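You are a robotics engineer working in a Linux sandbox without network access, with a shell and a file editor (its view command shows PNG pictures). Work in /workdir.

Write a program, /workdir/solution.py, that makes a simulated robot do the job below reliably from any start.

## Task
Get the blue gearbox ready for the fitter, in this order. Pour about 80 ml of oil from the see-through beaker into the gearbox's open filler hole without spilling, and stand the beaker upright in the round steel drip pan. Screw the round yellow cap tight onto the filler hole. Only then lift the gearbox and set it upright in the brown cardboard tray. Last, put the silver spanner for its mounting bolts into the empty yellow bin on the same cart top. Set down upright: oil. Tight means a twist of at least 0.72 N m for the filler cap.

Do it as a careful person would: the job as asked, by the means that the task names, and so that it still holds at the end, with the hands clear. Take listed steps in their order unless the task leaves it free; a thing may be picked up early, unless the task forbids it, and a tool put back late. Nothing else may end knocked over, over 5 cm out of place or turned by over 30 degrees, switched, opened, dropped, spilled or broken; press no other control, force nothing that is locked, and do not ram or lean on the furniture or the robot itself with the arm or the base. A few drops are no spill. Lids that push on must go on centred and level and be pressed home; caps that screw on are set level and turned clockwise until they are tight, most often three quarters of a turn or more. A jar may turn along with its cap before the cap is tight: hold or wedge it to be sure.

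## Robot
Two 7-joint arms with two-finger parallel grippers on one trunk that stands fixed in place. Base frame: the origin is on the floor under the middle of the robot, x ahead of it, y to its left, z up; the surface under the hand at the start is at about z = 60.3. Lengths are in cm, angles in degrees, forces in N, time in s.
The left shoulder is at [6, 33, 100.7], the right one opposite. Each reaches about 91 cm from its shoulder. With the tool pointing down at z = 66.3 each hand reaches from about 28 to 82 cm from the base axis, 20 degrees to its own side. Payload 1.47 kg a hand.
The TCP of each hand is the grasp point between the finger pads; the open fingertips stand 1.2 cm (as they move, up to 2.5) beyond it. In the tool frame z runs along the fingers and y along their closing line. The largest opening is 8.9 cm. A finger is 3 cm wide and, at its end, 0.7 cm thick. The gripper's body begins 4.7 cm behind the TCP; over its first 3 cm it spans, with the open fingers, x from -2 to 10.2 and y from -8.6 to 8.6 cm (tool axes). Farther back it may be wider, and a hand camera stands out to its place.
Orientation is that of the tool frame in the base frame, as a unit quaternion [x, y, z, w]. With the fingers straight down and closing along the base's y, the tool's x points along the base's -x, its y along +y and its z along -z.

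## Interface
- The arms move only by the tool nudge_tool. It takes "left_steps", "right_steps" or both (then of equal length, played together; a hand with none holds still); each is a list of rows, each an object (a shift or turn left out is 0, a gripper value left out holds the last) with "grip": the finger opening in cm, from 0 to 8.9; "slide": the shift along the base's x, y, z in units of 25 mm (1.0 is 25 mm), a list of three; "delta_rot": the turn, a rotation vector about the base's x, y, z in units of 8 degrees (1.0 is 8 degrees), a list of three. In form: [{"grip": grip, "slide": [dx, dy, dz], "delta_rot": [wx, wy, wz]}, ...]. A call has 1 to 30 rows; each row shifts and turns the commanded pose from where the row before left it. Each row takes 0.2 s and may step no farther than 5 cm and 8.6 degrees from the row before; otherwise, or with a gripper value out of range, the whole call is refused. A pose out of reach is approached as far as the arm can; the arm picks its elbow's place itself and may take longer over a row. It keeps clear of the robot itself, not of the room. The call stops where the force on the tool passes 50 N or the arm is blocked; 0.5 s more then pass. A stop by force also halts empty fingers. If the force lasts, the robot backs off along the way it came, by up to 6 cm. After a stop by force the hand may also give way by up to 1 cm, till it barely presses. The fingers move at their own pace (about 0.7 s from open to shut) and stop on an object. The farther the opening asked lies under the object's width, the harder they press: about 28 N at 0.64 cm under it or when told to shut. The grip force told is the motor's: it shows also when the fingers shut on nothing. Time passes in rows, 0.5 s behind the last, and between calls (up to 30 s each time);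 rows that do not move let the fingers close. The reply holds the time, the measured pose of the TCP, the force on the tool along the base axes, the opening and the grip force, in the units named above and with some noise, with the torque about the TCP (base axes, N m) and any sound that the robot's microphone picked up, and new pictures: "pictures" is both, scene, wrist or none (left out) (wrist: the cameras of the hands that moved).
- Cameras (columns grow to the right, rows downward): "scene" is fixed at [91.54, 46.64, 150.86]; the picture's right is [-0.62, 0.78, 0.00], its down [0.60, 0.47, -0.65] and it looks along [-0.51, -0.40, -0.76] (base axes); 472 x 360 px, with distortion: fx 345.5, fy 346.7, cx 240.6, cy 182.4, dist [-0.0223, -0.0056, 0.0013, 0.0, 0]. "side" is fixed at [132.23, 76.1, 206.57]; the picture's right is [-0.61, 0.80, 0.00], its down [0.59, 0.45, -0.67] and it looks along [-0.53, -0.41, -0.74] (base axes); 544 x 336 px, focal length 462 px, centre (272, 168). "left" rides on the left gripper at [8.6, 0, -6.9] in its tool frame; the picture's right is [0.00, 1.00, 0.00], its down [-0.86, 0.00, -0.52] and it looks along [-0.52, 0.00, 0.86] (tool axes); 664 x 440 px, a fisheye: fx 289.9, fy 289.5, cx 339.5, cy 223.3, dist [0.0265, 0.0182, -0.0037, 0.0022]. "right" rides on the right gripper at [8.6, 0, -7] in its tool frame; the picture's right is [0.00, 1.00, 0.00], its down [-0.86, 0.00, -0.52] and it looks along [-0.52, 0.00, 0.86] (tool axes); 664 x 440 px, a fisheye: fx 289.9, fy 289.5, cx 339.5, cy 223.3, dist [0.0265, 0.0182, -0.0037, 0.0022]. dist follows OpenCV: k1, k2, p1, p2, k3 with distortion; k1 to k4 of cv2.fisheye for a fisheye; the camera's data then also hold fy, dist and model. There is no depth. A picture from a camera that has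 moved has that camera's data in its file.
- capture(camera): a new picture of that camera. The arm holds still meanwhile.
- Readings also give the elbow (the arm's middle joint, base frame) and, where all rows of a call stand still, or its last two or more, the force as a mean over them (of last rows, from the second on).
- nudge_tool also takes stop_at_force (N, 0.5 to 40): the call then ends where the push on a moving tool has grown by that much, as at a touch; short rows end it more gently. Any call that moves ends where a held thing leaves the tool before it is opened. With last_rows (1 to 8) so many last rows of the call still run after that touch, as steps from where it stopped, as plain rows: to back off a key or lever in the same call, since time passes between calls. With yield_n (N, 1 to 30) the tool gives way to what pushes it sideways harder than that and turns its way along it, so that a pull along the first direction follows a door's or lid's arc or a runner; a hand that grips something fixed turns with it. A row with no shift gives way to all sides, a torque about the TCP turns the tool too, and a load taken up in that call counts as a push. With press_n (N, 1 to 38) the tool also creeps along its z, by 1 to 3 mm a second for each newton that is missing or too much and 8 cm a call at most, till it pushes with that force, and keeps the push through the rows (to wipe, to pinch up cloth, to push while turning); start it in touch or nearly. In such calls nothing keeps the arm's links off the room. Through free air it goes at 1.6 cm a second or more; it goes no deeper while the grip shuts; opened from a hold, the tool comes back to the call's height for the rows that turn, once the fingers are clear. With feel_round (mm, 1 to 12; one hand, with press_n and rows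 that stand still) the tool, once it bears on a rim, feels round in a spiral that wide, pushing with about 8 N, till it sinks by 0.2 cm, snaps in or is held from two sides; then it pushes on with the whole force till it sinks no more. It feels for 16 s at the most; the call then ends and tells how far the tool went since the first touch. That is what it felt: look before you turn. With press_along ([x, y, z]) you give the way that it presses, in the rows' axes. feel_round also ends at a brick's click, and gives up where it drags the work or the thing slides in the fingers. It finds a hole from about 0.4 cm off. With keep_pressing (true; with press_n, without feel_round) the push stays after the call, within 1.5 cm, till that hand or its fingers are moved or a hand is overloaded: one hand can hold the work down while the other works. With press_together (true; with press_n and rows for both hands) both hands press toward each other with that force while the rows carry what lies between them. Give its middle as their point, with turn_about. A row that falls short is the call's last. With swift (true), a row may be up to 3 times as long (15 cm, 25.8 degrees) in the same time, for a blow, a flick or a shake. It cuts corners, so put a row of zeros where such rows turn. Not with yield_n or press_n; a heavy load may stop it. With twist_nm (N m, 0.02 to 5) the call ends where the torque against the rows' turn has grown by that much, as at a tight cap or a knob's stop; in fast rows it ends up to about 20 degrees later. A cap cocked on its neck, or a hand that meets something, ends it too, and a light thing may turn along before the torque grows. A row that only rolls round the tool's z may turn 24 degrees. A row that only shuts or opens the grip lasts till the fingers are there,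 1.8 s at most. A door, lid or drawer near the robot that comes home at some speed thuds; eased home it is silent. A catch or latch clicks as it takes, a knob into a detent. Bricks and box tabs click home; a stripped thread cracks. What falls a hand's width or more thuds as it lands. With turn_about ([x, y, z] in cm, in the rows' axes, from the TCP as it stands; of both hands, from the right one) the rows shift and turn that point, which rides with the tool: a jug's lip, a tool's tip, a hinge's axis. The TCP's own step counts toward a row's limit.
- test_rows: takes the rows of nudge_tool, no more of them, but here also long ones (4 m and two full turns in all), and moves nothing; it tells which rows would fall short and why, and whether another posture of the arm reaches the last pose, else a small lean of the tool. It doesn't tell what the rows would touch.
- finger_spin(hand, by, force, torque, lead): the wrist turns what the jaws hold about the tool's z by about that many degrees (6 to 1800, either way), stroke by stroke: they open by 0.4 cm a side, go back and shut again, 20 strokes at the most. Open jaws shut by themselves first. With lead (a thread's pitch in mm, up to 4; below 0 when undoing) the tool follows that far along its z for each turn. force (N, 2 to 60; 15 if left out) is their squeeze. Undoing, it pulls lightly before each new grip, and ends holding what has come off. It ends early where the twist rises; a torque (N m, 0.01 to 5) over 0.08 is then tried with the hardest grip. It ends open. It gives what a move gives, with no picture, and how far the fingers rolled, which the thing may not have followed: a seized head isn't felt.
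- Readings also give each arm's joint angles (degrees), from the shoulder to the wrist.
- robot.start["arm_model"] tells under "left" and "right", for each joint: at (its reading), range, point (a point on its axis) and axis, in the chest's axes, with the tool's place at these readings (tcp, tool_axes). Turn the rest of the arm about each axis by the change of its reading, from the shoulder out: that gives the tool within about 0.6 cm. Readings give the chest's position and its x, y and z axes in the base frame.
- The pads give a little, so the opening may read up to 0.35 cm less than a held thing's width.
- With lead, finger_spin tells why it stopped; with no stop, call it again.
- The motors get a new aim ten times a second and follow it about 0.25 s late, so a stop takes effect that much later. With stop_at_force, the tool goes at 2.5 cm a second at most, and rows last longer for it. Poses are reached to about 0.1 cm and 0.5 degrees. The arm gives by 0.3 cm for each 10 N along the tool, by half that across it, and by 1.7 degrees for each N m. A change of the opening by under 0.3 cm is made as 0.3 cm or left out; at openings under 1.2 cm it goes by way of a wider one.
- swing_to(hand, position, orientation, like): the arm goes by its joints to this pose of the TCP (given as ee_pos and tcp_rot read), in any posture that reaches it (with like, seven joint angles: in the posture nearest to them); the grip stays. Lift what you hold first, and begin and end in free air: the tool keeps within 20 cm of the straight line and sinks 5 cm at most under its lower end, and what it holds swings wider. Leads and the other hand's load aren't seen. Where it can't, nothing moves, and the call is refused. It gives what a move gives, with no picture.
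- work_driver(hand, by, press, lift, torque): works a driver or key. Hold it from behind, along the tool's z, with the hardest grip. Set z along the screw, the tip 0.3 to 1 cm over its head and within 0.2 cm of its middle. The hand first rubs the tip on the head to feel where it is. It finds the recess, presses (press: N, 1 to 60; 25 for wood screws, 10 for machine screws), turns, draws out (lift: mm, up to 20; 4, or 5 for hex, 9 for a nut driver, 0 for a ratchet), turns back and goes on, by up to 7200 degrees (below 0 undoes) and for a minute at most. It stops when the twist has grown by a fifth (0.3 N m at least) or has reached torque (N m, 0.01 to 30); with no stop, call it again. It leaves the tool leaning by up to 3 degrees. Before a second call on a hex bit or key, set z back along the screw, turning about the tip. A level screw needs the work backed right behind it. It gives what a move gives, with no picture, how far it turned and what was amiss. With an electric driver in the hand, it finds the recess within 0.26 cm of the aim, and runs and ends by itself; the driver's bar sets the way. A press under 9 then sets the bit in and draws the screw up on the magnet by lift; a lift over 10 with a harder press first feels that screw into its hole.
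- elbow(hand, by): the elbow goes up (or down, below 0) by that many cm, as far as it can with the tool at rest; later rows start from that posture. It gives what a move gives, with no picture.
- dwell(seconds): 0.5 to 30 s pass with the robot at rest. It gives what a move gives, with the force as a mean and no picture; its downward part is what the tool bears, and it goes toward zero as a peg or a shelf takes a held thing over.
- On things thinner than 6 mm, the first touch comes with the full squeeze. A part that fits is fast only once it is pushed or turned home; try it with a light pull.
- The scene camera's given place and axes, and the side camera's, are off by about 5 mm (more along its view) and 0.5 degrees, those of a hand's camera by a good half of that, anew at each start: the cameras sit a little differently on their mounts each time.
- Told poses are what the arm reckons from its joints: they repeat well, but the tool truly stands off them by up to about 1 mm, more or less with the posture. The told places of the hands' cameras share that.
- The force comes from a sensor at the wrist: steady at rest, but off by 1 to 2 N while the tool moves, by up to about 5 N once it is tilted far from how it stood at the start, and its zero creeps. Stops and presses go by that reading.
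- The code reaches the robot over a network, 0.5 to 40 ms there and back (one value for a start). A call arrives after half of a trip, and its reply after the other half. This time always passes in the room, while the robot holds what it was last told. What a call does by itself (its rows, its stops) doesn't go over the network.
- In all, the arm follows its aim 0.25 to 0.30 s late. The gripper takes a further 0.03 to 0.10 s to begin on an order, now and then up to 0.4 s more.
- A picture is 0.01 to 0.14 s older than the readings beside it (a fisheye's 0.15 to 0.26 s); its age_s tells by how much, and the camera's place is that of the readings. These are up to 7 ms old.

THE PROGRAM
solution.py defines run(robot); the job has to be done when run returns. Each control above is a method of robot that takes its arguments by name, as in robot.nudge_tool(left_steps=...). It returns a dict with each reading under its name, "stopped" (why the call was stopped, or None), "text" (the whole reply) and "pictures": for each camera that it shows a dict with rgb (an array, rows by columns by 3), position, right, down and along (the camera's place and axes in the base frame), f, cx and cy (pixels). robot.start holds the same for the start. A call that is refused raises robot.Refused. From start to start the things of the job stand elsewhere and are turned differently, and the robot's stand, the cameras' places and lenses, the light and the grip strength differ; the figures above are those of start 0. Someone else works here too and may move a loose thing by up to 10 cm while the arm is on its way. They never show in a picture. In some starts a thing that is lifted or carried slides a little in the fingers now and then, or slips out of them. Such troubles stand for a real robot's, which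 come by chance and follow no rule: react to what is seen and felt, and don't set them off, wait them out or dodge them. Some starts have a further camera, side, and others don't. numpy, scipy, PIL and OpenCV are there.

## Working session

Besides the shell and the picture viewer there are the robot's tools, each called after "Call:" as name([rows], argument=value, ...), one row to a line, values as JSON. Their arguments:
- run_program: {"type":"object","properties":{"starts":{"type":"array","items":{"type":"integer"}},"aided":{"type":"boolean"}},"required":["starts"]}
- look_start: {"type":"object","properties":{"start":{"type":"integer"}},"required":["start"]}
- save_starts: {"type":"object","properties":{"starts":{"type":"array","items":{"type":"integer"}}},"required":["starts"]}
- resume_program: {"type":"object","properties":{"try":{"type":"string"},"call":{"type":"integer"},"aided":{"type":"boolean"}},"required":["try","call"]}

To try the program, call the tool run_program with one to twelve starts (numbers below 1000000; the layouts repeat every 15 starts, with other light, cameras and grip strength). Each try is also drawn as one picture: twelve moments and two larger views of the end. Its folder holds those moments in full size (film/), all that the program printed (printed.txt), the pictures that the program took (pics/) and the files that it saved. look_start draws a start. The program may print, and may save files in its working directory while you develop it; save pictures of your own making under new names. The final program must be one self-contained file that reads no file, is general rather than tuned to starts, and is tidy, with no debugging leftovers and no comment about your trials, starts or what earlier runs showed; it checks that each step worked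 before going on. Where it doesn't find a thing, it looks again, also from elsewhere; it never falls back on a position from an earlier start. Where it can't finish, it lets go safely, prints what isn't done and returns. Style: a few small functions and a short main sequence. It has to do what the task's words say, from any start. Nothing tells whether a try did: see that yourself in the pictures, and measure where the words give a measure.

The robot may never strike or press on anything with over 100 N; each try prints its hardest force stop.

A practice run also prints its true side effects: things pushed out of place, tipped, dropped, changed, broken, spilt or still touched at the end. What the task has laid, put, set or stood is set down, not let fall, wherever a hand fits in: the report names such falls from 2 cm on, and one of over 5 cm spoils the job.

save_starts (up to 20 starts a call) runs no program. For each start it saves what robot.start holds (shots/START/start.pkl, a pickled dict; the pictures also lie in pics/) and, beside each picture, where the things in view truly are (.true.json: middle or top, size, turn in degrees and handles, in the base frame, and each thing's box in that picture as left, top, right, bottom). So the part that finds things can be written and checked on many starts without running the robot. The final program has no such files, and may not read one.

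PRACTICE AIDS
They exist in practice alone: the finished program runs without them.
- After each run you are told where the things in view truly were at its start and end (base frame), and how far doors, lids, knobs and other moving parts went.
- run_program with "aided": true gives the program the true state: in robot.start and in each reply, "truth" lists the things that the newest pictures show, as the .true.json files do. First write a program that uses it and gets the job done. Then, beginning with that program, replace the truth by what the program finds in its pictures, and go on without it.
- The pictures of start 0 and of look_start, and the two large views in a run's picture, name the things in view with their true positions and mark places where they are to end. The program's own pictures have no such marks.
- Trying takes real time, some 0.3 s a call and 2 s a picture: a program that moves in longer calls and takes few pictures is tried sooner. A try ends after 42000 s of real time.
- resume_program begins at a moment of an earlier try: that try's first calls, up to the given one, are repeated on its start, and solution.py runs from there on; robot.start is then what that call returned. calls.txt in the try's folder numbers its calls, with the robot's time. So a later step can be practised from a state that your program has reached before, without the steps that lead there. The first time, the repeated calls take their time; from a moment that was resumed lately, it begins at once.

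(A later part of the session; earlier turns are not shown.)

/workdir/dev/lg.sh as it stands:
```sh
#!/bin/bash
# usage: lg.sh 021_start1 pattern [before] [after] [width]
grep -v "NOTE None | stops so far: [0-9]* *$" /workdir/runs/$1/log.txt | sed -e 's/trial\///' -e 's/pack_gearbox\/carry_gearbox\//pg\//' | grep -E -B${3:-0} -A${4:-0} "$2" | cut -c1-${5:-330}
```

```bash
cd /workdir && for s in 0 1 2 3 5 6 7 9 10 12 13 14; do echo "== $s"; dev/lg.sh 021_start$s "fit_cap  *\||fit_cap/set_cap_on/touch_down|fit_cap/grip|NOTE.*twist" 0 0 200 | grep -v "w8\.\|w7\.9" | cut -c1-170 | head -20; done
```

```text
== 0
#118 t204 r6 fit_cap/set_cap_on/touch_down  | R15 [29.6 -5.7 73.5 186.2 0.1 -0.0] F[0.2 -0.4 0.8] T[0.03 0.04 -0.01] w6.32 g27.4 q[20 12 26 151 -17 19 -125]
--
#121 t208 r3 fit_cap/grip  | R1 [29.8 -5.7 73.2 186.3 0.1 -0.1] F[-2.4 0.5 3.4] T[0.1 0.01 -0.05] w6.32 g28.2 q[20 13 26 151 -18 18 -124]
#122 t214 r17 fit_cap  | R29 [29.7 -5.7 73.1 46.2 0.0 -0.3] F[-4.8 -2.2 9.6] T[-0.04 0.03 0.04] w6.32 g28.2 q[47 12 2 151 -2 17 4]
#123 t220 r17 fit_cap  | R29 [29.7 -5.7 72.9 -93.6 0.0 -0.5] F[-3.4 -1.8 11.2] T[-0.01 0.35 0.05] w6.32 g27.9 q[74 14 -22 150 18 18 129]
#127 t235 r3 fit_cap/grip  | R1 [29.8 -5.7 73.0 186.0 -0.2 0.2] F[-0.6 -1.1 3.3] T[0.09 0.03 -0.01] w6.36 g27.6 q[16 14 28 150 -23 18 -120]
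#128 t238 r7 fit_cap  | R29 [29.7 -5.9 72.9 127.8 -0.2 0.2] F[-0.4 -1.8 0.7] T[0.12 0.02 -0.35] w6.36 g28.0 q[27 13 19 151 -15 18 -68]
--
== 1
#118 t201 r6 fit_cap/set_cap_on/touch_down  | R15 [45.4 -4.9 73.4 175.6 0.2 0.0] F[0.3 0.1 0.2] T[0.0 0.07 -0.01] w6.31 g27.8 q[-2 33 36 123 -35 34 -116]
--
#121 t205 r3 fit_cap/grip  | R1 [45.2 -4.9 73.2 175.6 -0.2 -0.1] F[0.0 0.0 0.0] T[0.01 -0.01 -0.01] w6.31 g27.8 q[-2 33 36 124 -36 33 -115]
#122 t211 r14 fit_cap  | R29 [45.6 -4.8 73.1 35.7 0.1 -0.1] F[1.5 -0.3 7.8] T[-0.35 0.08 0.05] w6.31 g27.9 q[26 28 9 125 -9 28 6]
#123 t218 r16 fit_cap  | R29 [45.4 -5.1 72.9 -104.2 -0.1 -0.3] F[-2.9 -3.9 9.9] T[-0.15 0.13 0.01] w6.31 g27.7 q[55 29 -19 125 19 29 126]
#127 t232 r3 fit_cap/grip  | R1 [45.3 -4.9 72.8 175.6 -0.2 0.3] F[-0.1 -0.1 0.3] T[0.01 -0.02 0.0] w6.35 g27.9 q[-1 34 36 123 -37 34 -114]
#128 t234 r5 fit_cap  | R29 [45.2 -5.5 72.4 151.2 -0.3 1.3] F[3.4 0.7 -1.1] T[0.11 -0.02 0.05] w6.35 g26.8 q[3 33 31 124 -32 33 -93]
--
== 2
#118 t203 r6 fit_cap/set_cap_on/touch_down  | R15 [36.2 -12.0 73.4 178.6 -0.3 -0.1] F[0.7 0.7 0.2] T[-0.17 0.03 0.0] w6.32 g27.7 q[4 14 28 150 -20 19 -129]
--
#121 t206 r3 fit_cap/grip  | R1 [36.3 -12.0 73.2 178.1 0.5 0.0] F[0.1 0.2 0.1] T[-0.06 0.03 0.0] w6.32 g27.7 q[3 15 28 149 -20 20 -129]
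#122 t212 r15 fit_cap  | R29 [36.3 -12.0 73.1 38.2 0.4 -0.1] F[-3.0 -2.5 11.1] T[-0.11 0.11 0.06] w6.32 g27.2 q[32 13 2 150 -2 17 -2]
#123 t218 r15 fit_cap  | R29 [36.3 -12.0 72.9 -101.8 0.4 -0.2] F[-3.0 -2.8 12.4] T[-0.11 0.09 0.07] w6.32 g27.5 q[61 15 -23 149 18 19 124]
#127 t233 r3 fit_cap/grip  | R1 [36.3 -12.0 72.9 177.9 -0.0 0.1] F[0.1 0.3 0.1] T[-0.06 0.01 -0.01] w6.37 g27.7 q[2 16 28 149 -24 19 -126]
#128 t236 r8 fit_cap  | R29 [36.3 -12.0 72.8 119.9 -0.1 0.1] F[-1.0 -0.6 0.5] T[-0.06 -0.04 -0.36] w6.37 g27.9 q[14 14 18 149 -15 18 -74]
--
== 3
#119 t219 r5 fit_cap/set_cap_on/touch_down  | R15 [36.3 2.6 73.5 188.9 0.2 -0.0] F[0.0 -0.1 -0.4] T[0.03 0.01 0.0] w6.36 g26.0 q[14 30 34 127 -32 32 -117]
--
#122 t223 r3 fit_cap/grip  | R1 [36.4 2.6 73.3 188.9 0.2 -0.1] F[0.2 -0.1 -0.1] T[0.05 0.0 0.0] w6.36 g25.5 q[14 30 34 127 -32 31 -117]
#123 t229 r15 fit_cap  | R29 [36.3 2.6 73.1 49.4 0.2 -0.2] F[-4.1 -5.2 10.1] T[-0.11 -0.09 0.06] w6.36 g25.8 q[42 25 7 129 -7 26 6]
#124 t236 r16 fit_cap  | R29 [36.4 2.7 73.0 -90.5 0.0 -0.3] F[-2.8 -3.9 9.3] T[-0.01 0.09 0.08] w6.36 g25.3 q[70 27 -20 128 20 28 126]
#128 t250 r3 fit_cap/grip  | R1 [36.4 2.6 72.8 188.5 -0.0 -0.1] F[0.2 -0.2 0.1] T[0.03 0.01 0.02] w6.33 g25.8 q[13 31 35 127 -35 31 -114]
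#129 t254 r8 fit_cap  | R29 [36.4 2.6 72.8 129.9 -0.1 -0.2] F[-0.3 0.1 -0.3] T[0.01 -0.05 -0.44] w6.33 g25.9 q[24 28 24 128 -24 28 -63]
--
== 5
#119 t215 r4 fit_cap/set_cap_on/touch_down  | R15 [50.2 -3.5 74.4 169.6 -0.1 -0.2] F[0.0 -0.1 0.4] T[0.03 -0.02 0.0] w6.39 g27.9 q[-14 47 52 111 -51 48 -103]
--
#123 t227 r3 fit_cap/grip  | R1 [50.0 -3.5 73.3 169.4 -0.1 0.3] F[-2.8 -1.4 1.3] T[0.01 -0.03 -0.03] w6.36 g28.0 q[-12 48 50 110 -51 47 -103]
#124 t234 r16 fit_cap  | R29 [50.2 -3.5 73.1 29.8 0.1 0.1] F[-4.6 -2.8 9.0] T[-0.05 0.06 0.07] w6.36 g28.1 q[10 36 24 113 -25 36 21]
#125 t240 r15 fit_cap  | R29 [50.1 -3.6 72.9 -110.0 0.3 0.1] F[-6.5 -4.5 10.0] T[-0.08 0.0 0.06] w6.36 g27.7 q[39 34 -6 114 5 33 140]
#129 t255 r3 fit_cap/grip  | R1 [50.1 -3.5 72.8 169.4 -0.0 0.5] F[0.2 -2.4 0.8] T[-0.04 -0.03 0.02] w6.33 g27.6 q[-10 47 47 110 -49 46 -104]
#130 t258 r9 fit_cap  | R29 [50.2 -3.5 72.8 109.6 0.0 0.6] F[1.0 0.2 -0.1] T[-0.03 0.03 -0.45] w6.33 g27.2 q[-1 42 37 111 -38 40 -51]
--
== 6
#146 t260 r12 fit_cap/set_cap_on/touch_down  | R15 [55.3 -4.2 73.5 174.5 -0.1 0.1] F[0.4 -0.2 0.5] T[-0.03 0.07 0.01] w6.33 g26.4 q[-14 56 53 100 -55 54 -112]
--
#149 t264 r7 fit_cap/grip  | R1 [55.6 -4.2 73.2 174.6 -0.1 0.2] F[-0.1 -0.4 0.5] T[0.06 -0.02 0.07] w6.33 g27.3 q[-13 56 53 99 -55 54 -112]
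#150 t270 r32 fit_cap  | R29 [55.4 -4.2 73.0 34.8 -0.0 0.3] F[-7.8 -5.5 10.3] T[0.16 0.23 0.07] w6.33 g28.1 q[4 44 29 102 -29 42 14]
#151 t276 r30 fit_cap  | R29 [55.6 -4.0 72.8 -105.4 -0.1 0.4] F[-3.5 -0.6 7.8] T[-0.03 -0.08 0.02] w6.33 g27.8 q[32 40 -2 103 1 37 135]
#155 t291 r8 fit_cap/grip  | R1 [55.6 -4.2 72.8 174.7 -0.1 -0.6] F[2.5 4.1 -0.4] T[0.14 -0.09 0.03] w6.36 g27.3 q[-12 55 50 100 -52 51 -114]
#156 t294 r15 fit_cap  | R29 [55.6 -4.2 72.7 116.7 0.2 -0.7] F[0.4 1.2 0.0] T[-0.04 0.03 -0.49] w6.36 g27.7 q[-5 49 40 101 -42 45 -60]
--
== 7
#120 t220 r6 fit_cap/set_cap_on/touch_down  | R15 [35.2 -4.0 73.5 180.9 -0.2 0.1] F[0.1 -0.4 0.5] T[0.0 0.0 0.01] w6.4 g28.0 q[5 22 36 140 -32 25 -113]
--
#123 t224 r3 fit_cap/grip  | R1 [35.2 -4.0 73.2 180.9 0.1 -0.1] F[0.1 -0.1 0.4] T[-0.02 0.01 0.0] w6.4 g27.8 q[5 23 36 139 -32 25 -113]
#124 t230 r15 fit_cap  | R29 [35.2 -4.0 73.1 41.0 0.1 -0.0] F[-2.2 -2.7 8.2] T[-0.02 0.06 0.07] w6.4 g27.6 q[34 18 9 141 -8 21 10]
#125 t237 r14 fit_cap  | R29 [35.2 -4.0 72.9 -98.9 0.2 0.0] F[-3.2 -3.2 10.9] T[-0.04 0.05 0.06] w6.4 g27.7 q[64 19 -18 140 15 22 132]
#129 t251 r3 fit_cap/grip  | R1 [35.2 -4.0 72.9 180.6 -0.1 0.0] F[0.1 -0.1 0.3] T[0.0 0.0 -0.01] w6.37 g27.5 q[4 24 37 139 -35 25 -110]
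#130 t255 r8 fit_cap  | R29 [35.2 -4.0 72.8 121.2 -0.1 -0.1] F[-1.1 -0.4 0.6] T[-0.03 0.0 -0.44] w6.37 g28.2 q[16 21 26 140 -24 23 -59]
--
== 9
#120 t211 r5 fit_cap/set_cap_on/touch_down  | R15 [46.2 -3.8 73.5 173.9 0.5 0.6] F[1.0 3.1 -4.7] T[-0.29 0.03 0.01] w6.36 g27.2 q[-1 35 37 120 -36 37 -113]
--
#123 t215 r3 fit_cap/grip  | R1 [46.5 -3.9 73.4 173.7 -0.3 -0.4] F[0.0 0.3 0.3] T[-0.03 0.01 -0.01] w6.36 g27.7 q[-1 35 36 120 -36 35 -113]
#124 t221 r14 fit_cap  | R29 [46.4 -3.9 73.2 34.1 -0.2 -0.4] F[-3.8 -1.2 8.8] T[-0.1 0.06 0.06] w6.36 g27.8 q[26 29 9 122 -10 30 9]
#125 t228 r14 fit_cap  | R29 [46.5 -3.9 73.1 -106.0 -0.5 -0.1] F[-2.8 -1.2 7.9] T[-0.04 -0.08 0.0] w6.36 g27.8 q[54 30 -18 122 19 30 128]
#129 t242 r4 fit_cap/grip  | R1 [46.5 -3.9 72.7 173.2 -0.1 -0.6] F[0.0 0.3 0.2] T[-0.06 -0.01 -0.02] w6.36 g27.9 q[-1 36 36 120 -38 35 -112]
#130 t246 r9 fit_cap  | R29 [46.5 -3.9 72.6 114.9 -0.1 -0.6] F[-1.3 -0.3 1.0] T[-0.02 -0.01 -0.44] w6.36 g28.0 q[10 32 25 121 -27 31 -60]
--
== 10
#152 t286 r8 fit_cap/set_cap_on/touch_down  | R15 [45.3 -12.1 74.3 165.1 0.0 -0.1] F[-1.2 -0.2 2.1] T[0.02 0.04 0.01] w6.33 g24.4 q[-6 24 32 133 -26 29 -118]
--
#156 t295 r6 fit_cap/grip  | R1 [45.2 -12.1 73.2 165.3 -0.2 -0.3] F[-0.4 0.2 -0.1] T[0.1 -0.1 0.02] w6.33 g24.7 q[-5 26 30 133 -28 27 -117]
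#157 t301 r27 fit_cap  | R29 [45.0 -12.1 73.0 25.4 -0.2 -0.3] F[-7.1 -2.2 11.5] T[-0.11 0.1 0.04] w6.33 g25.5 q[25 22 3 134 -4 24 6]
#158 t308 r29 fit_cap  | R29 [45.1 -12.0 72.8 -114.6 0.2 -0.4] F[-5.7 -1.7 10.8] T[0.1 0.2 0.04] w6.33 g25.1 q[54 25 -24 133 23 26 126]
#162 t322 r8 fit_cap/grip  | R1 [45.2 -12.1 72.8 164.6 -0.3 0.3] F[-0.1 -0.2 -0.1] T[0.06 -0.04 0.0] w6.37 g24.5 q[-6 27 31 133 -31 28 -114]
#163 t326 r15 fit_cap  | R29 [45.1 -12.2 72.7 105.8 -0.3 0.4] F[0.4 0.5 0.0] T[0.01 -0.06 -0.43] w6.37 g24.7 q[6 24 20 133 -20 26 -63]
--
== 12
#120 t219 r6 fit_cap/set_cap_on/touch_down  | R15 [42.2 -21.7 73.5 160.3 0.4 -0.1] F[-0.3 -0.2 0.3] T[-0.04 -0.03 -0.01] w6.32 g27.8 q[-15 16 28 147 -21 21 -128]
--
#123 t222 r3 fit_cap/grip  | R1 [42.1 -21.6 73.2 160.8 -0.2 -0.2] F[-0.4 0.1 0.2] T[0.0 -0.07 0.0] w6.32 g27.8 q[-14 16 28 147 -22 20 -127]
#124 t228 r14 fit_cap  | R29 [42.2 -21.7 73.1 21.0 -0.2 -0.1] F[-4.1 -1.1 10.4] T[-0.06 0.04 0.07] w6.32 g28.1 q[15 14 2 148 -2 19 -2]
#125 t235 r13 fit_cap  | R29 [42.1 -21.7 72.9 -119.3 -0.2 -0.1] F[-3.5 -1.0 8.6] T[-0.07 -0.01 0.06] w6.32 g28.2 q[44 16 -23 147 20 19 122]
#129 t250 r3 fit_cap/grip  | R1 [42.1 -21.6 73.0 160.2 0.1 0.2] F[-0.3 0.1 -0.1] T[-0.04 -0.04 0.0] w6.36 g28.0 q[-16 17 29 147 -24 20 -125]
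#130 t253 r9 fit_cap  | R29 [42.1 -21.6 72.9 101.4 -0.1 0.1] F[-1.4 0.8 -0.1] T[-0.05 -0.1 -0.4] w6.36 g27.8 q[-3 15 18 147 -15 19 -73]
--
== 13
#120 t213 r5 fit_cap/set_cap_on/touch_down  | R15 [33.6 -4.4 73.5 187.9 0.1 0.2] F[0.1 -0.3 0.3] T[0.02 0.08 0.02] w6.37 g27.5 q[6 20 36 142 -30 24 -120]
--
#123 t216 r3 fit_cap/grip  | R1 [33.8 -4.3 73.2 187.9 0.2 -0.2] F[0.6 0.1 -0.1] T[-0.03 0.08 0.0] w6.37 g28.1 q[6 21 36 142 -30 24 -120]
#124 t223 r14 fit_cap  | R29 [33.6 -4.4 73.0 48.2 0.1 -0.2] F[-4.1 -2.9 8.8] T[0.0 0.05 0.07] w6.37 g27.3 q[36 17 9 144 -8 20 4]
#125 t229 r15 fit_cap  | R29 [33.7 -4.3 72.9 -91.9 0.1 -0.2] F[-3.1 -1.7 10.5] T[-0.09 0.07 0.07] w6.37 g27.8 q[65 18 -16 143 15 21 127]
#129 t244 r3 fit_cap/grip  | R1 [33.8 -4.3 72.9 187.8 -0.1 -0.1] F[-0.1 -0.4 2.4] T[-0.01 0.1 -0.05] w6.34 g27.6 q[4 22 38 142 -35 24 -116]
#130 t247 r8 fit_cap  | R29 [33.7 -4.4 72.8 128.9 -0.0 0.0] F[-0.4 -0.5 0.3] T[0.03 0.14 -0.46] w6.34 g28.0 q[15 19 27 143 -24 22 -65]
--
== 14
#117 t202 r6 fit_cap/set_cap_on/touch_down  | R15 [35.5 -9.5 73.4 183.3 0.1 -0.0] F[-0.8 1.3 0.2] T[-0.11 -0.03 -0.01] w6.39 g27.7 q[3 16 31 147 -23 21 -128]
--
#120 t206 r3 fit_cap/grip  | R1 [35.7 -9.5 73.2 183.6 0.0 0.2] F[0.4 -2.5 0.8] T[-0.05 -0.04 0.03] w6.39 g27.8 q[4 16 30 147 -24 21 -127]
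#121 t212 r14 fit_cap  | R29 [35.7 -9.5 73.1 43.8 -0.1 0.0] F[-2.3 -4.5 9.2] T[0.01 0.05 0.05] w6.39 g28.1 q[32 14 6 148 -4 18 -2]
#122 t218 r14 fit_cap  | R29 [35.7 -9.5 72.9 -96.1 -0.0 0.3] F[-2.2 -4.9 9.5] T[-0.03 -0.01 0.07] w6.39 g27.3 q[61 15 -20 148 16 18 123]
#126 t233 r3 fit_cap/grip  | R1 [35.6 -9.5 72.9 182.9 -0.2 0.0] F[0.0 -2.4 0.8] T[-0.05 -0.05 0.02] w6.37 g27.3 q[1 18 33 147 -29 21 -123]
#127 t236 r8 fit_cap  | R29 [35.6 -9.5 72.8 124.2 -0.3 -0.0] F[-1.7 -0.6 0.8] T[-0.05 -0.07 -0.44] w6.37 g27.5 q[13 16 22 147 -19 19 -72]
--
```

```bash
cd /workdir && dev/lg.sh 021_start1 "^#1(1[7-9]|2[0-9]|30) " 0 1 260 | grep -v "^--"; dev/lg.sh 021_start9 "^#1(2[0-9]|3[01]) " 0 0 260 | grep -v "^--"; cat runs/022_start1/printed.txt | cut -c1-250 | head -30
```

```text
#117 t198 r2 fit_cap/set_cap_on  | R3 [45.4 -4.9 75.0 175.6 0.1 0.0] F[-0.2 -0.2 0.2] T[0.02 -0.03 0.0] w6.31 g28.2 q[-3 31 38 124 -33 36 -117]
#118 t201 r6 fit_cap/set_cap_on/touch_down  | R15 [45.4 -4.9 73.4 175.6 0.2 0.0] F[0.3 0.1 0.2] T[0.0 0.07 -0.01] w6.31 g27.8 q[-2 33 36 123 -35 34 -116]
   NOTE stopped in row 12 (right hand): the force on the tool changed by as much as was asked; the commanded pose now lies on the row's line, as far along as the tool got | stopped in row 12 (right hand): the force on the tool changed by as much as was asked; 
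#119 t202 r1 fit_cap/set_cap_on/grip  | R1 [45.4 -4.9 73.4 175.6 0.2 0.0] F[0.2 0.0 0.3] T[-0.01 0.03 0.0] w8.06 g0.1 q[-2 33 36 123 -35 34 -116]
#120 t203 r1 fit_cap  | R1 [45.2 -4.9 73.2 175.6 0.2 0.0] F[0.0 0.1 0.2] T[-0.03 0.01 0.0] w8.06 g0.1 q[-2 33 36 123 -35 34 -115]
#121 t205 r3 fit_cap/grip  | R1 [45.2 -4.9 73.2 175.6 -0.2 -0.1] F[0.0 0.0 0.0] T[0.01 -0.01 -0.01] w6.31 g27.8 q[-2 33 36 124 -36 33 -115]
#122 t211 r14 fit_cap  | R29 [45.6 -4.8 73.1 35.7 0.1 -0.1] F[1.5 -0.3 7.8] T[-0.35 0.08 0.05] w6.31 g27.9 q[26 28 9 125 -9 28 6]
#123 t218 r16 fit_cap  | R29 [45.4 -5.1 72.9 -104.2 -0.1 -0.3] F[-2.9 -3.9 9.9] T[-0.15 0.13 0.01] w6.31 g27.7 q[55 29 -19 125 19 29 126]
#124 t219 r3 fit_cap/grip  | R1 [45.4 -5.1 72.9 -104.2 -0.0 -0.4] F[0.0 -0.1 -0.1] T[0.01 -0.01 0.0] w8.06 g0.1 q[55 29 -19 125 19 29 126]
#125 t225 r8 fit_cap  | R26 [45.2 -4.8 72.6 35.6 0.1 0.2] F[0.1 0.0 0.0] T[-0.01 0.02 -0.01] w8.06 g0.0 q[26 28 9 125 -9 27 6]
#126 t230 r8 fit_cap  | R26 [45.3 -4.9 72.8 175.6 -0.2 0.3] F[-0.2 -0.1 0.0] T[0.0 -0.03 0.0] w8.06 g0.1 q[-1 34 36 123 -37 34 -114]
#127 t232 r3 fit_cap/grip  | R1 [45.3 -4.9 72.8 175.6 -0.2 0.3] F[-0.1 -0.1 0.3] T[0.01 -0.02 0.0] w6.35 g27.9 q[-1 34 36 123 -37 34 -114]
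#128 t234 r5 fit_cap  | R29 [45.2 -5.5 72.4 151.2 -0.3 1.3] F[3.4 0.7 -1.1] T[0.11 -0.02 0.05] w6.35 g26.8 q[3 33 31 124 -32 33 -93]
   NOTE stopped in row 10 (right hand): the force on the tool passed its limit at 85 N (the readings are from after the stop); the commanded pose is now the measured one | stops so far: 1, the hardest at 85 N stopped in row 10 (right hand): the force on the to
#129 t236 r2 fit_cap/grip  | R1 [45.1 -5.4 72.7 151.2 -0.2 1.2] F[0.0 -0.1 -0.2] T[0.01 0.0 0.0] w8.06 g0.0 q[3 32 31 124 -32 33 -93]
   NOTE None | stops so far: 1, the hardest at 85 N
#130 t237 r2 fit_cap/rise  | R5 [45.1 -5.4 86.3 151.2 -0.4 1.1] F[-0.1 -0.3 -0.1] T[0.03 -0.01 0.0] w8.06 g0.1 q[-7 14 44 122 -14 49 -106]
   NOTE None | stops so far: 1, the hardest at 85 N
#120 t211 r5 fit_cap/set_cap_on/touch_down  | R15 [46.2 -3.8 73.5 173.9 0.5 0.6] F[1.0 3.1 -4.7] T[-0.29 0.03 0.01] w6.36 g27.2 q[-1 35 37 120 -36 37 -113]
#121 t212 r2 fit_cap/set_cap_on/grip  | R1 [46.3 -3.8 73.5 173.9 0.5 0.7] F[0.0 0.2 0.2] T[-0.03 0.01 -0.01] w8.0 g0.1 q[-1 36 37 120 -36 37 -113]
#122 t213 r1 fit_cap  | R1 [46.5 -3.9 73.4 173.9 -0.3 -0.4] F[0.1 0.1 0.1] T[-0.02 0.01 -0.01] w8.0 g0.0 q[-1 35 36 120 -36 35 -113]
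#123 t215 r3 fit_cap/grip  | R1 [46.5 -3.9 73.4 173.7 -0.3 -0.4] F[0.0 0.3 0.3] T[-0.03 0.01 -0.01] w6.36 g27.7 q[-1 35 36 120 -36 35 -113]
#124 t221 r14 fit_cap  | R29 [46.4 -3.9 73.2 34.1 -0.2 -0.4] F[-3.8 -1.2 8.8] T[-0.1 0.06 0.06] w6.36 g27.8 q[26 29 9 122 -10 30 9]
#125 t228 r14 fit_cap  | R29 [46.5 -3.9 73.1 -106.0 -0.5 -0.1] F[-2.8 -1.2 7.9] T[-0.04 -0.08 0.0] w6.36 g27.8 q[54 30 -18 122 19 30 128]
#126 t229 r2 fit_cap/grip  | R1 [46.5 -3.9 73.1 -106.0 -0.5 -0.1] F[0.0 0.2 0.4] T[-0.02 -0.01 -0.01] w7.96 g0.1 q[54 30 -18 122 19 30 128]
#127 t235 r7 fit_cap  | R26 [46.4 -4.0 72.7 33.2 -0.1 -0.7] F[0.0 0.2 0.2] T[-0.03 0.0 -0.01] w7.96 g0.0 q[27 30 9 122 -10 29 10]
#128 t240 r8 fit_cap  | R26 [46.5 -3.9 72.7 173.2 -0.1 -0.5] F[0.1 0.1 0.2] T[-0.03 0.02 -0.01] w7.96 g0.0 q[-1 36 36 120 -38 35 -112]
#129 t242 r4 fit_cap/grip  | R1 [46.5 -3.9 72.7 173.2 -0.1 -0.6] F[0.0 0.3 0.2] T[-0.06 -0.01 -0.02] w6.36 g27.9 q[-1 36 36 120 -38 35 -112]
#130 t246 r9 fit_cap  | R29 [46.5 -3.9 72.6 114.9 -0.1 -0.6] F[-1.3 -0.3 1.0] T[-0.02 -0.01 -0.44] w6.36 g28.0 q[10 32 25 121 -27 31 -60]
#131 t247 r2 fit_cap/grip  | R1 [46.5 -3.9 72.6 115.9 -0.0 -0.6] F[0.2 0.2 0.0] T[-0.04 0.02 -0.01] w8.03 g0.1 q[10 32 25 121 -27 31 -61]
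keys ['clock', 'arm_model'] 232.1
[45.21, -5.51, 72.39] [3.4, 0.7, -1.1] [0.11, -0.02, 0.05] stopped in row 10 (right hand): the force on the tool passed its limit at 85 N (the readings are from after the stop); the commanded pose is now the measured one [('worm gearbox', [44.8, -9.0
```

```bash
cd /workdir && for n in spanner tray bin gearbox beaker pan cap; do echo "== $n"; grep -h "FIND .*$n.*survey" runs/021_start*/log.txt runs/018_start*/log.txt | sed -e 's/trial\///' | awk '{for(i=1;i<=NF;i++) if($i=="sure") s=$(i+1); e=$0; sub(/.*err/,"",e); sub(/sure.*/,"",e); print s, e}' | sort -n | head -9 | tr '\n' ';' | tr -s ' '; echo; done; grep -h "FIND spanner" runs/021_start*/log.txt | grep -v survey | cut -c1-140 | head -50; ls runs/023_start10 runs/023_start10/pics
```

```text
== spanner
1.25 [-0.05 0.06 0. ] ;1.35 [ 39.29 -35.84 0. ] ;1.43 [-14.54 -50.79 150.76] ;1.47 [-28.19 -50.26 -24.68] ;1.52 [-28.56 -50.17 -24.91] ;1.57 [ 39.2 -27.54 -1.16] ;1.65 [-0.14 -0.17 -0.45] ;1.69 [ 0.37 0.08 -0.34] ;1.69 [-0.08 -0.26 -0.31] ;
== tray
1.77 [-0.2 -0.03 -1.14] ;1.78 [-0.21 -0.04 -1.05] ;1.81 [0.21 0.18 0.23] ;1.96 [ 0.03 -0.06 -0.63] ;1.97 [0. 0.09 0.16] ;1.97 [0.04 0.05 0.6 ] ;1.98 [ 0.28 -0.09 -0.17] ;2.00 [ 0.29 -0.08 -0.29] ;2.00 [0.05 0.14 0.5 ] ;
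== bin
1.96 [-0.18 0.16 -0.11] ;1.96 [-0.25 -0.3 -0.16] ;1.96 [-0.67 0.2 0.08] ;1.97 [-0.14 -0.5 -0.7 ] ;2.03 [-0.09 -0.42 -0.83] ;2.04 [-0.52 0.45 0.23] ;2.05 [-0.24 -0.5 -0.42] ;2.05 [-0.57 0.21 0.02] ;2.06 [ 0.19 -0.29 -0.5 ] ;
== gearbox
1.07 [ 2.72 1.03 -165.99] ;1.12 [ 2.37 1.65 -151.96] ;1.19 [ 2.81 0.85 -162.78] ;1.21 [-4.06 -1.92 -4.43] ;1.31 [ 0.98 -0.13 6.58] ;1.63 [ 0.48 -0.52 0.97] ;1.63 [ 0.5 -0.51 0.89] ;1.70 [-0.03 -0. 0.04] ;1.70 [0. 0. 0.23] ;
== beaker
1.11 [-36.2 8.08 0. ] ;1.16 [ 0.07 -0.23 0. ] ;1.16 [ 0.09 -0.23 0. ] ;1.29 [-0.2 0.12 0. ] ;1.33 [-0.18 0.57 0. ] ;1.33 [-0.29 0.18 0. ] ;1.33 [-0.55 0.16 0. ] ;1.33 [0.09 0.05 0. ] ;1.34 [0.11 0.05 0. ] ;
== pan
1.03 [-0.15 -0.04 0. ] ;1.10 [-0.08 0.01 0. ] ;1.11 [-0.22 -0.12 0. ] ;1.12 [-0.21 -0.14 0. ] ;1.13 [-0.21 -0.09 0. ] ;1.17 [-0.19 -0.13 0. ] ;1.17 [-0.21 0.03 0. ] ;1.20 [ 40.72 -53.01 0. ] ;1.22 [-0.09 0.01 0. ] ;
== cap
1.07 [ 2.72 1.03 -165.99] ;1.12 [ 2.37 1.65 -151.96] ;1.19 [ 2.81 0.85 -162.78] ;1.21 [-4.06 -1.92 -4.43] ;1.31 [ 0.98 -0.13 6.58] ;1.72 [ 0.02 0.03 -0.29] ;1.76 [ 0.15 -0.1 0.06] ;1.82 [ 0.28 0.04 -0.66] ;1.84 [-0.14 -0.14 0.33] ;
  FIND spanner trial/stow_spanner/spanner_in_bin/find v67 z92 err [  29.6    13.09 -153.79] sure 0.78 (0.1s)
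  FIND spanner trial/stow_spanner/approach/relocate/find v68 z86 err [-0.04  0.11  0.3 ] sure 2.02 (0.2s)
  FIND spanner trial/stow_spanner/spanner_in_bin/find v76 z92 err [ 29.8    4.42 -29.73] sure 0.69 (0.2s)
  FIND spanner trial/stow_spanner/spanner_in_bin/find v53 z92 err [  36.07    7.77 -176.04] sure 1.02 (0.2s)
  FIND spanner trial/stow_spanner/approach/relocate/find v54 z86 err [-0.07  0.11 -0.13] sure 1.99 (0.2s)
  FIND spanner trial/stow_spanner/spanner_in_bin/find v59 z92 err [-0.11 -0.04 -0.19] sure 1.65 (0.2s)
  FIND spanner trial/stow_spanner/spanner_in_bin/find v70 z92 err [  26.39  -12.32 -169.67] sure 1.09 (0.2s)
  FIND spanner trial/stow_spanner/approach/relocate/find v71 z86 err [-0.04 -0.09 -0.22] sure 2.07 (0.2s)
  FIND spanner trial/stow_spanner/spanner_in_bin/find v79 z92 err [  27.36  -11.51 -176.23] sure 1.16 (0.2s)
  FIND spanner trial/stow_spanner/approach/relocate/find v80 z86 err [-0.06  0.    0.18] sure 2.03 (0.2s)
  FIND spanner trial/stow_spanner/spanner_in_bin/find v85 z92 err [ 0.01 -0.03 -0.08] sure 1.90 (0.1s)
  FIND spanner trial/stow_spanner/spanner_in_bin/find v63 z92 err [30.35 -2.64  1.49] sure 0.89 (0.1s)
  FIND spanner trial/stow_spanner/approach/relocate/find v64 z86 err [0.02 0.03 0.21] sure 1.96 (0.2s)
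  FIND spanner trial/stow_spanner/spanner_in_bin/find v69 z92 err [0.19 0.14 0.18] sure 1.68 (0.2s)
  FIND spanner trial/stow_spanner/spanner_in_bin/find v53 z92 err [ 31.7    0.12 144.07] sure 0.94 (0.2s)
  FIND spanner trial/stow_spanner/approach/relocate/find v54 z86 err [ 0.1  -0.01 -0.35] sure 2.00 (0.2s)
  FIND spanner trial/stow_spanner/spanner_in_bin/find v59 z92 err [0.15 0.01 0.52] sure 1.66 (0.2s)
  FIND spanner trial/stow_spanner/spanner_in_bin/find v63 z92 err [41.45 -5.34 90.3 ] sure 0.86 (0.1s)
  FIND spanner trial/stow_spanner/approach/relocate/find v64 z86 err [0.18 0.05 0.63] sure 1.79 (0.2s)
  FIND spanner trial/stow_spanner/spanner_in_bin/find v69 z92 err [ 0.28 -0.01  0.51] sure 1.58 (0.1s)
  FIND spanner trial/stow_spanner/spanner_in_bin/find v53 z92 err [35.68  0.55 31.65] sure 1.05 (0.1s)
  FIND spanner trial/stow_spanner/approach/relocate/find v54 z86 err [-0.15 -0.04  0.38] sure 2.09 (0.2s)
  FIND spanner trial/stow_spanner/spanner_in_bin/find v59 z92 err [-0.1  -0.01  0.35] sure 1.94 (0.1s)
  FIND spanner trial/stow_spanner/spanner_in_bin/find v63 z92 err [35.6  -1.04 80.57] sure 0.77 (0.1s)
  FIND spanner trial/stow_spanner/approach/relocate/find v64 z86 err [-0.02 -0.17 -0.24] sure 1.79 (0.2s)
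  FIND spanner trial/stow_spanner/spanner_in_bin/find v69 z92 err [-0.01 -0.22  0.94] sure 1.73 (0.2s)
  FIND spanner trial/stow_spanner/spanner_in_bin/find v53 z92 err [32.84 11.14 24.33] sure 0.87 (0.1s)
  FIND spanner trial/stow_spanner/approach/relocate/find v54 z86 err [-0.04  0.07 -0.  ] sure 1.89 (0.2s)
  FIND spanner trial/stow_spanner/spanner_in_bin/find v59 z92 err [-0.01  0.11 -0.46] sure 1.55 (0.2s)
  FIND spanner trial/stow_spanner/spanner_in_bin/find v62 z92 err [33.69  9.83 -8.96] sure 1.00 (0.1s)
  FIND spanner trial/stow_spanner/approach/relocate/find v63 z86 err [-0.03 -0.02  0.53] sure 1.46 (0.2s)
  FIND spanner trial/stow_spanner/spanner_in_bin/find v68 z92 err [ 0.03 -0.14  0.57] sure 1.85 (0.2s)
  FIND spanner trial/stow_spanner/spanner_in_bin/find v75 z92 err [36.27 16.99 55.49] sure 0.87 (0.2s)
  FIND spanner trial/stow_spanner/approach/relocate/find v76 z86 err [ 0.2  -0.01 -0.19] sure 2.04 (0.2s)
  FIND spanner trial/stow_spanner/spanner_in_bin/find v81 z92 err [0.21 0.03 0.45] sure 1.95 (0.2s)
  FIND spanner trial/stow_spanner/spanner_in_bin/find v53 z92 err [ 32.36 -13.4  146.82] sure 1.19 (0.1s)
  FIND spanner trial/stow_spanner/approach/relocate/find v54 z86 err [-0.02  0.01 -0.4 ] sure 2.03 (0.2s)
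  FIND spanner trial/stow_spanner/spanner_in_bin/find v62 z92 err [  0.76   0.58 179.61] sure 1.13 (0.1s)
  FIND spanner trial/stow_spanner/approach/relocate/find v69 z86 err [-28.75 -50.4  -25.03] sure 1.17 (0.2s)
runs/023_start10:
calls.txt
film
film.png
printed.txt
solution.pyls: cannot access 'runs/023_start10/pics': No such file or directory
```

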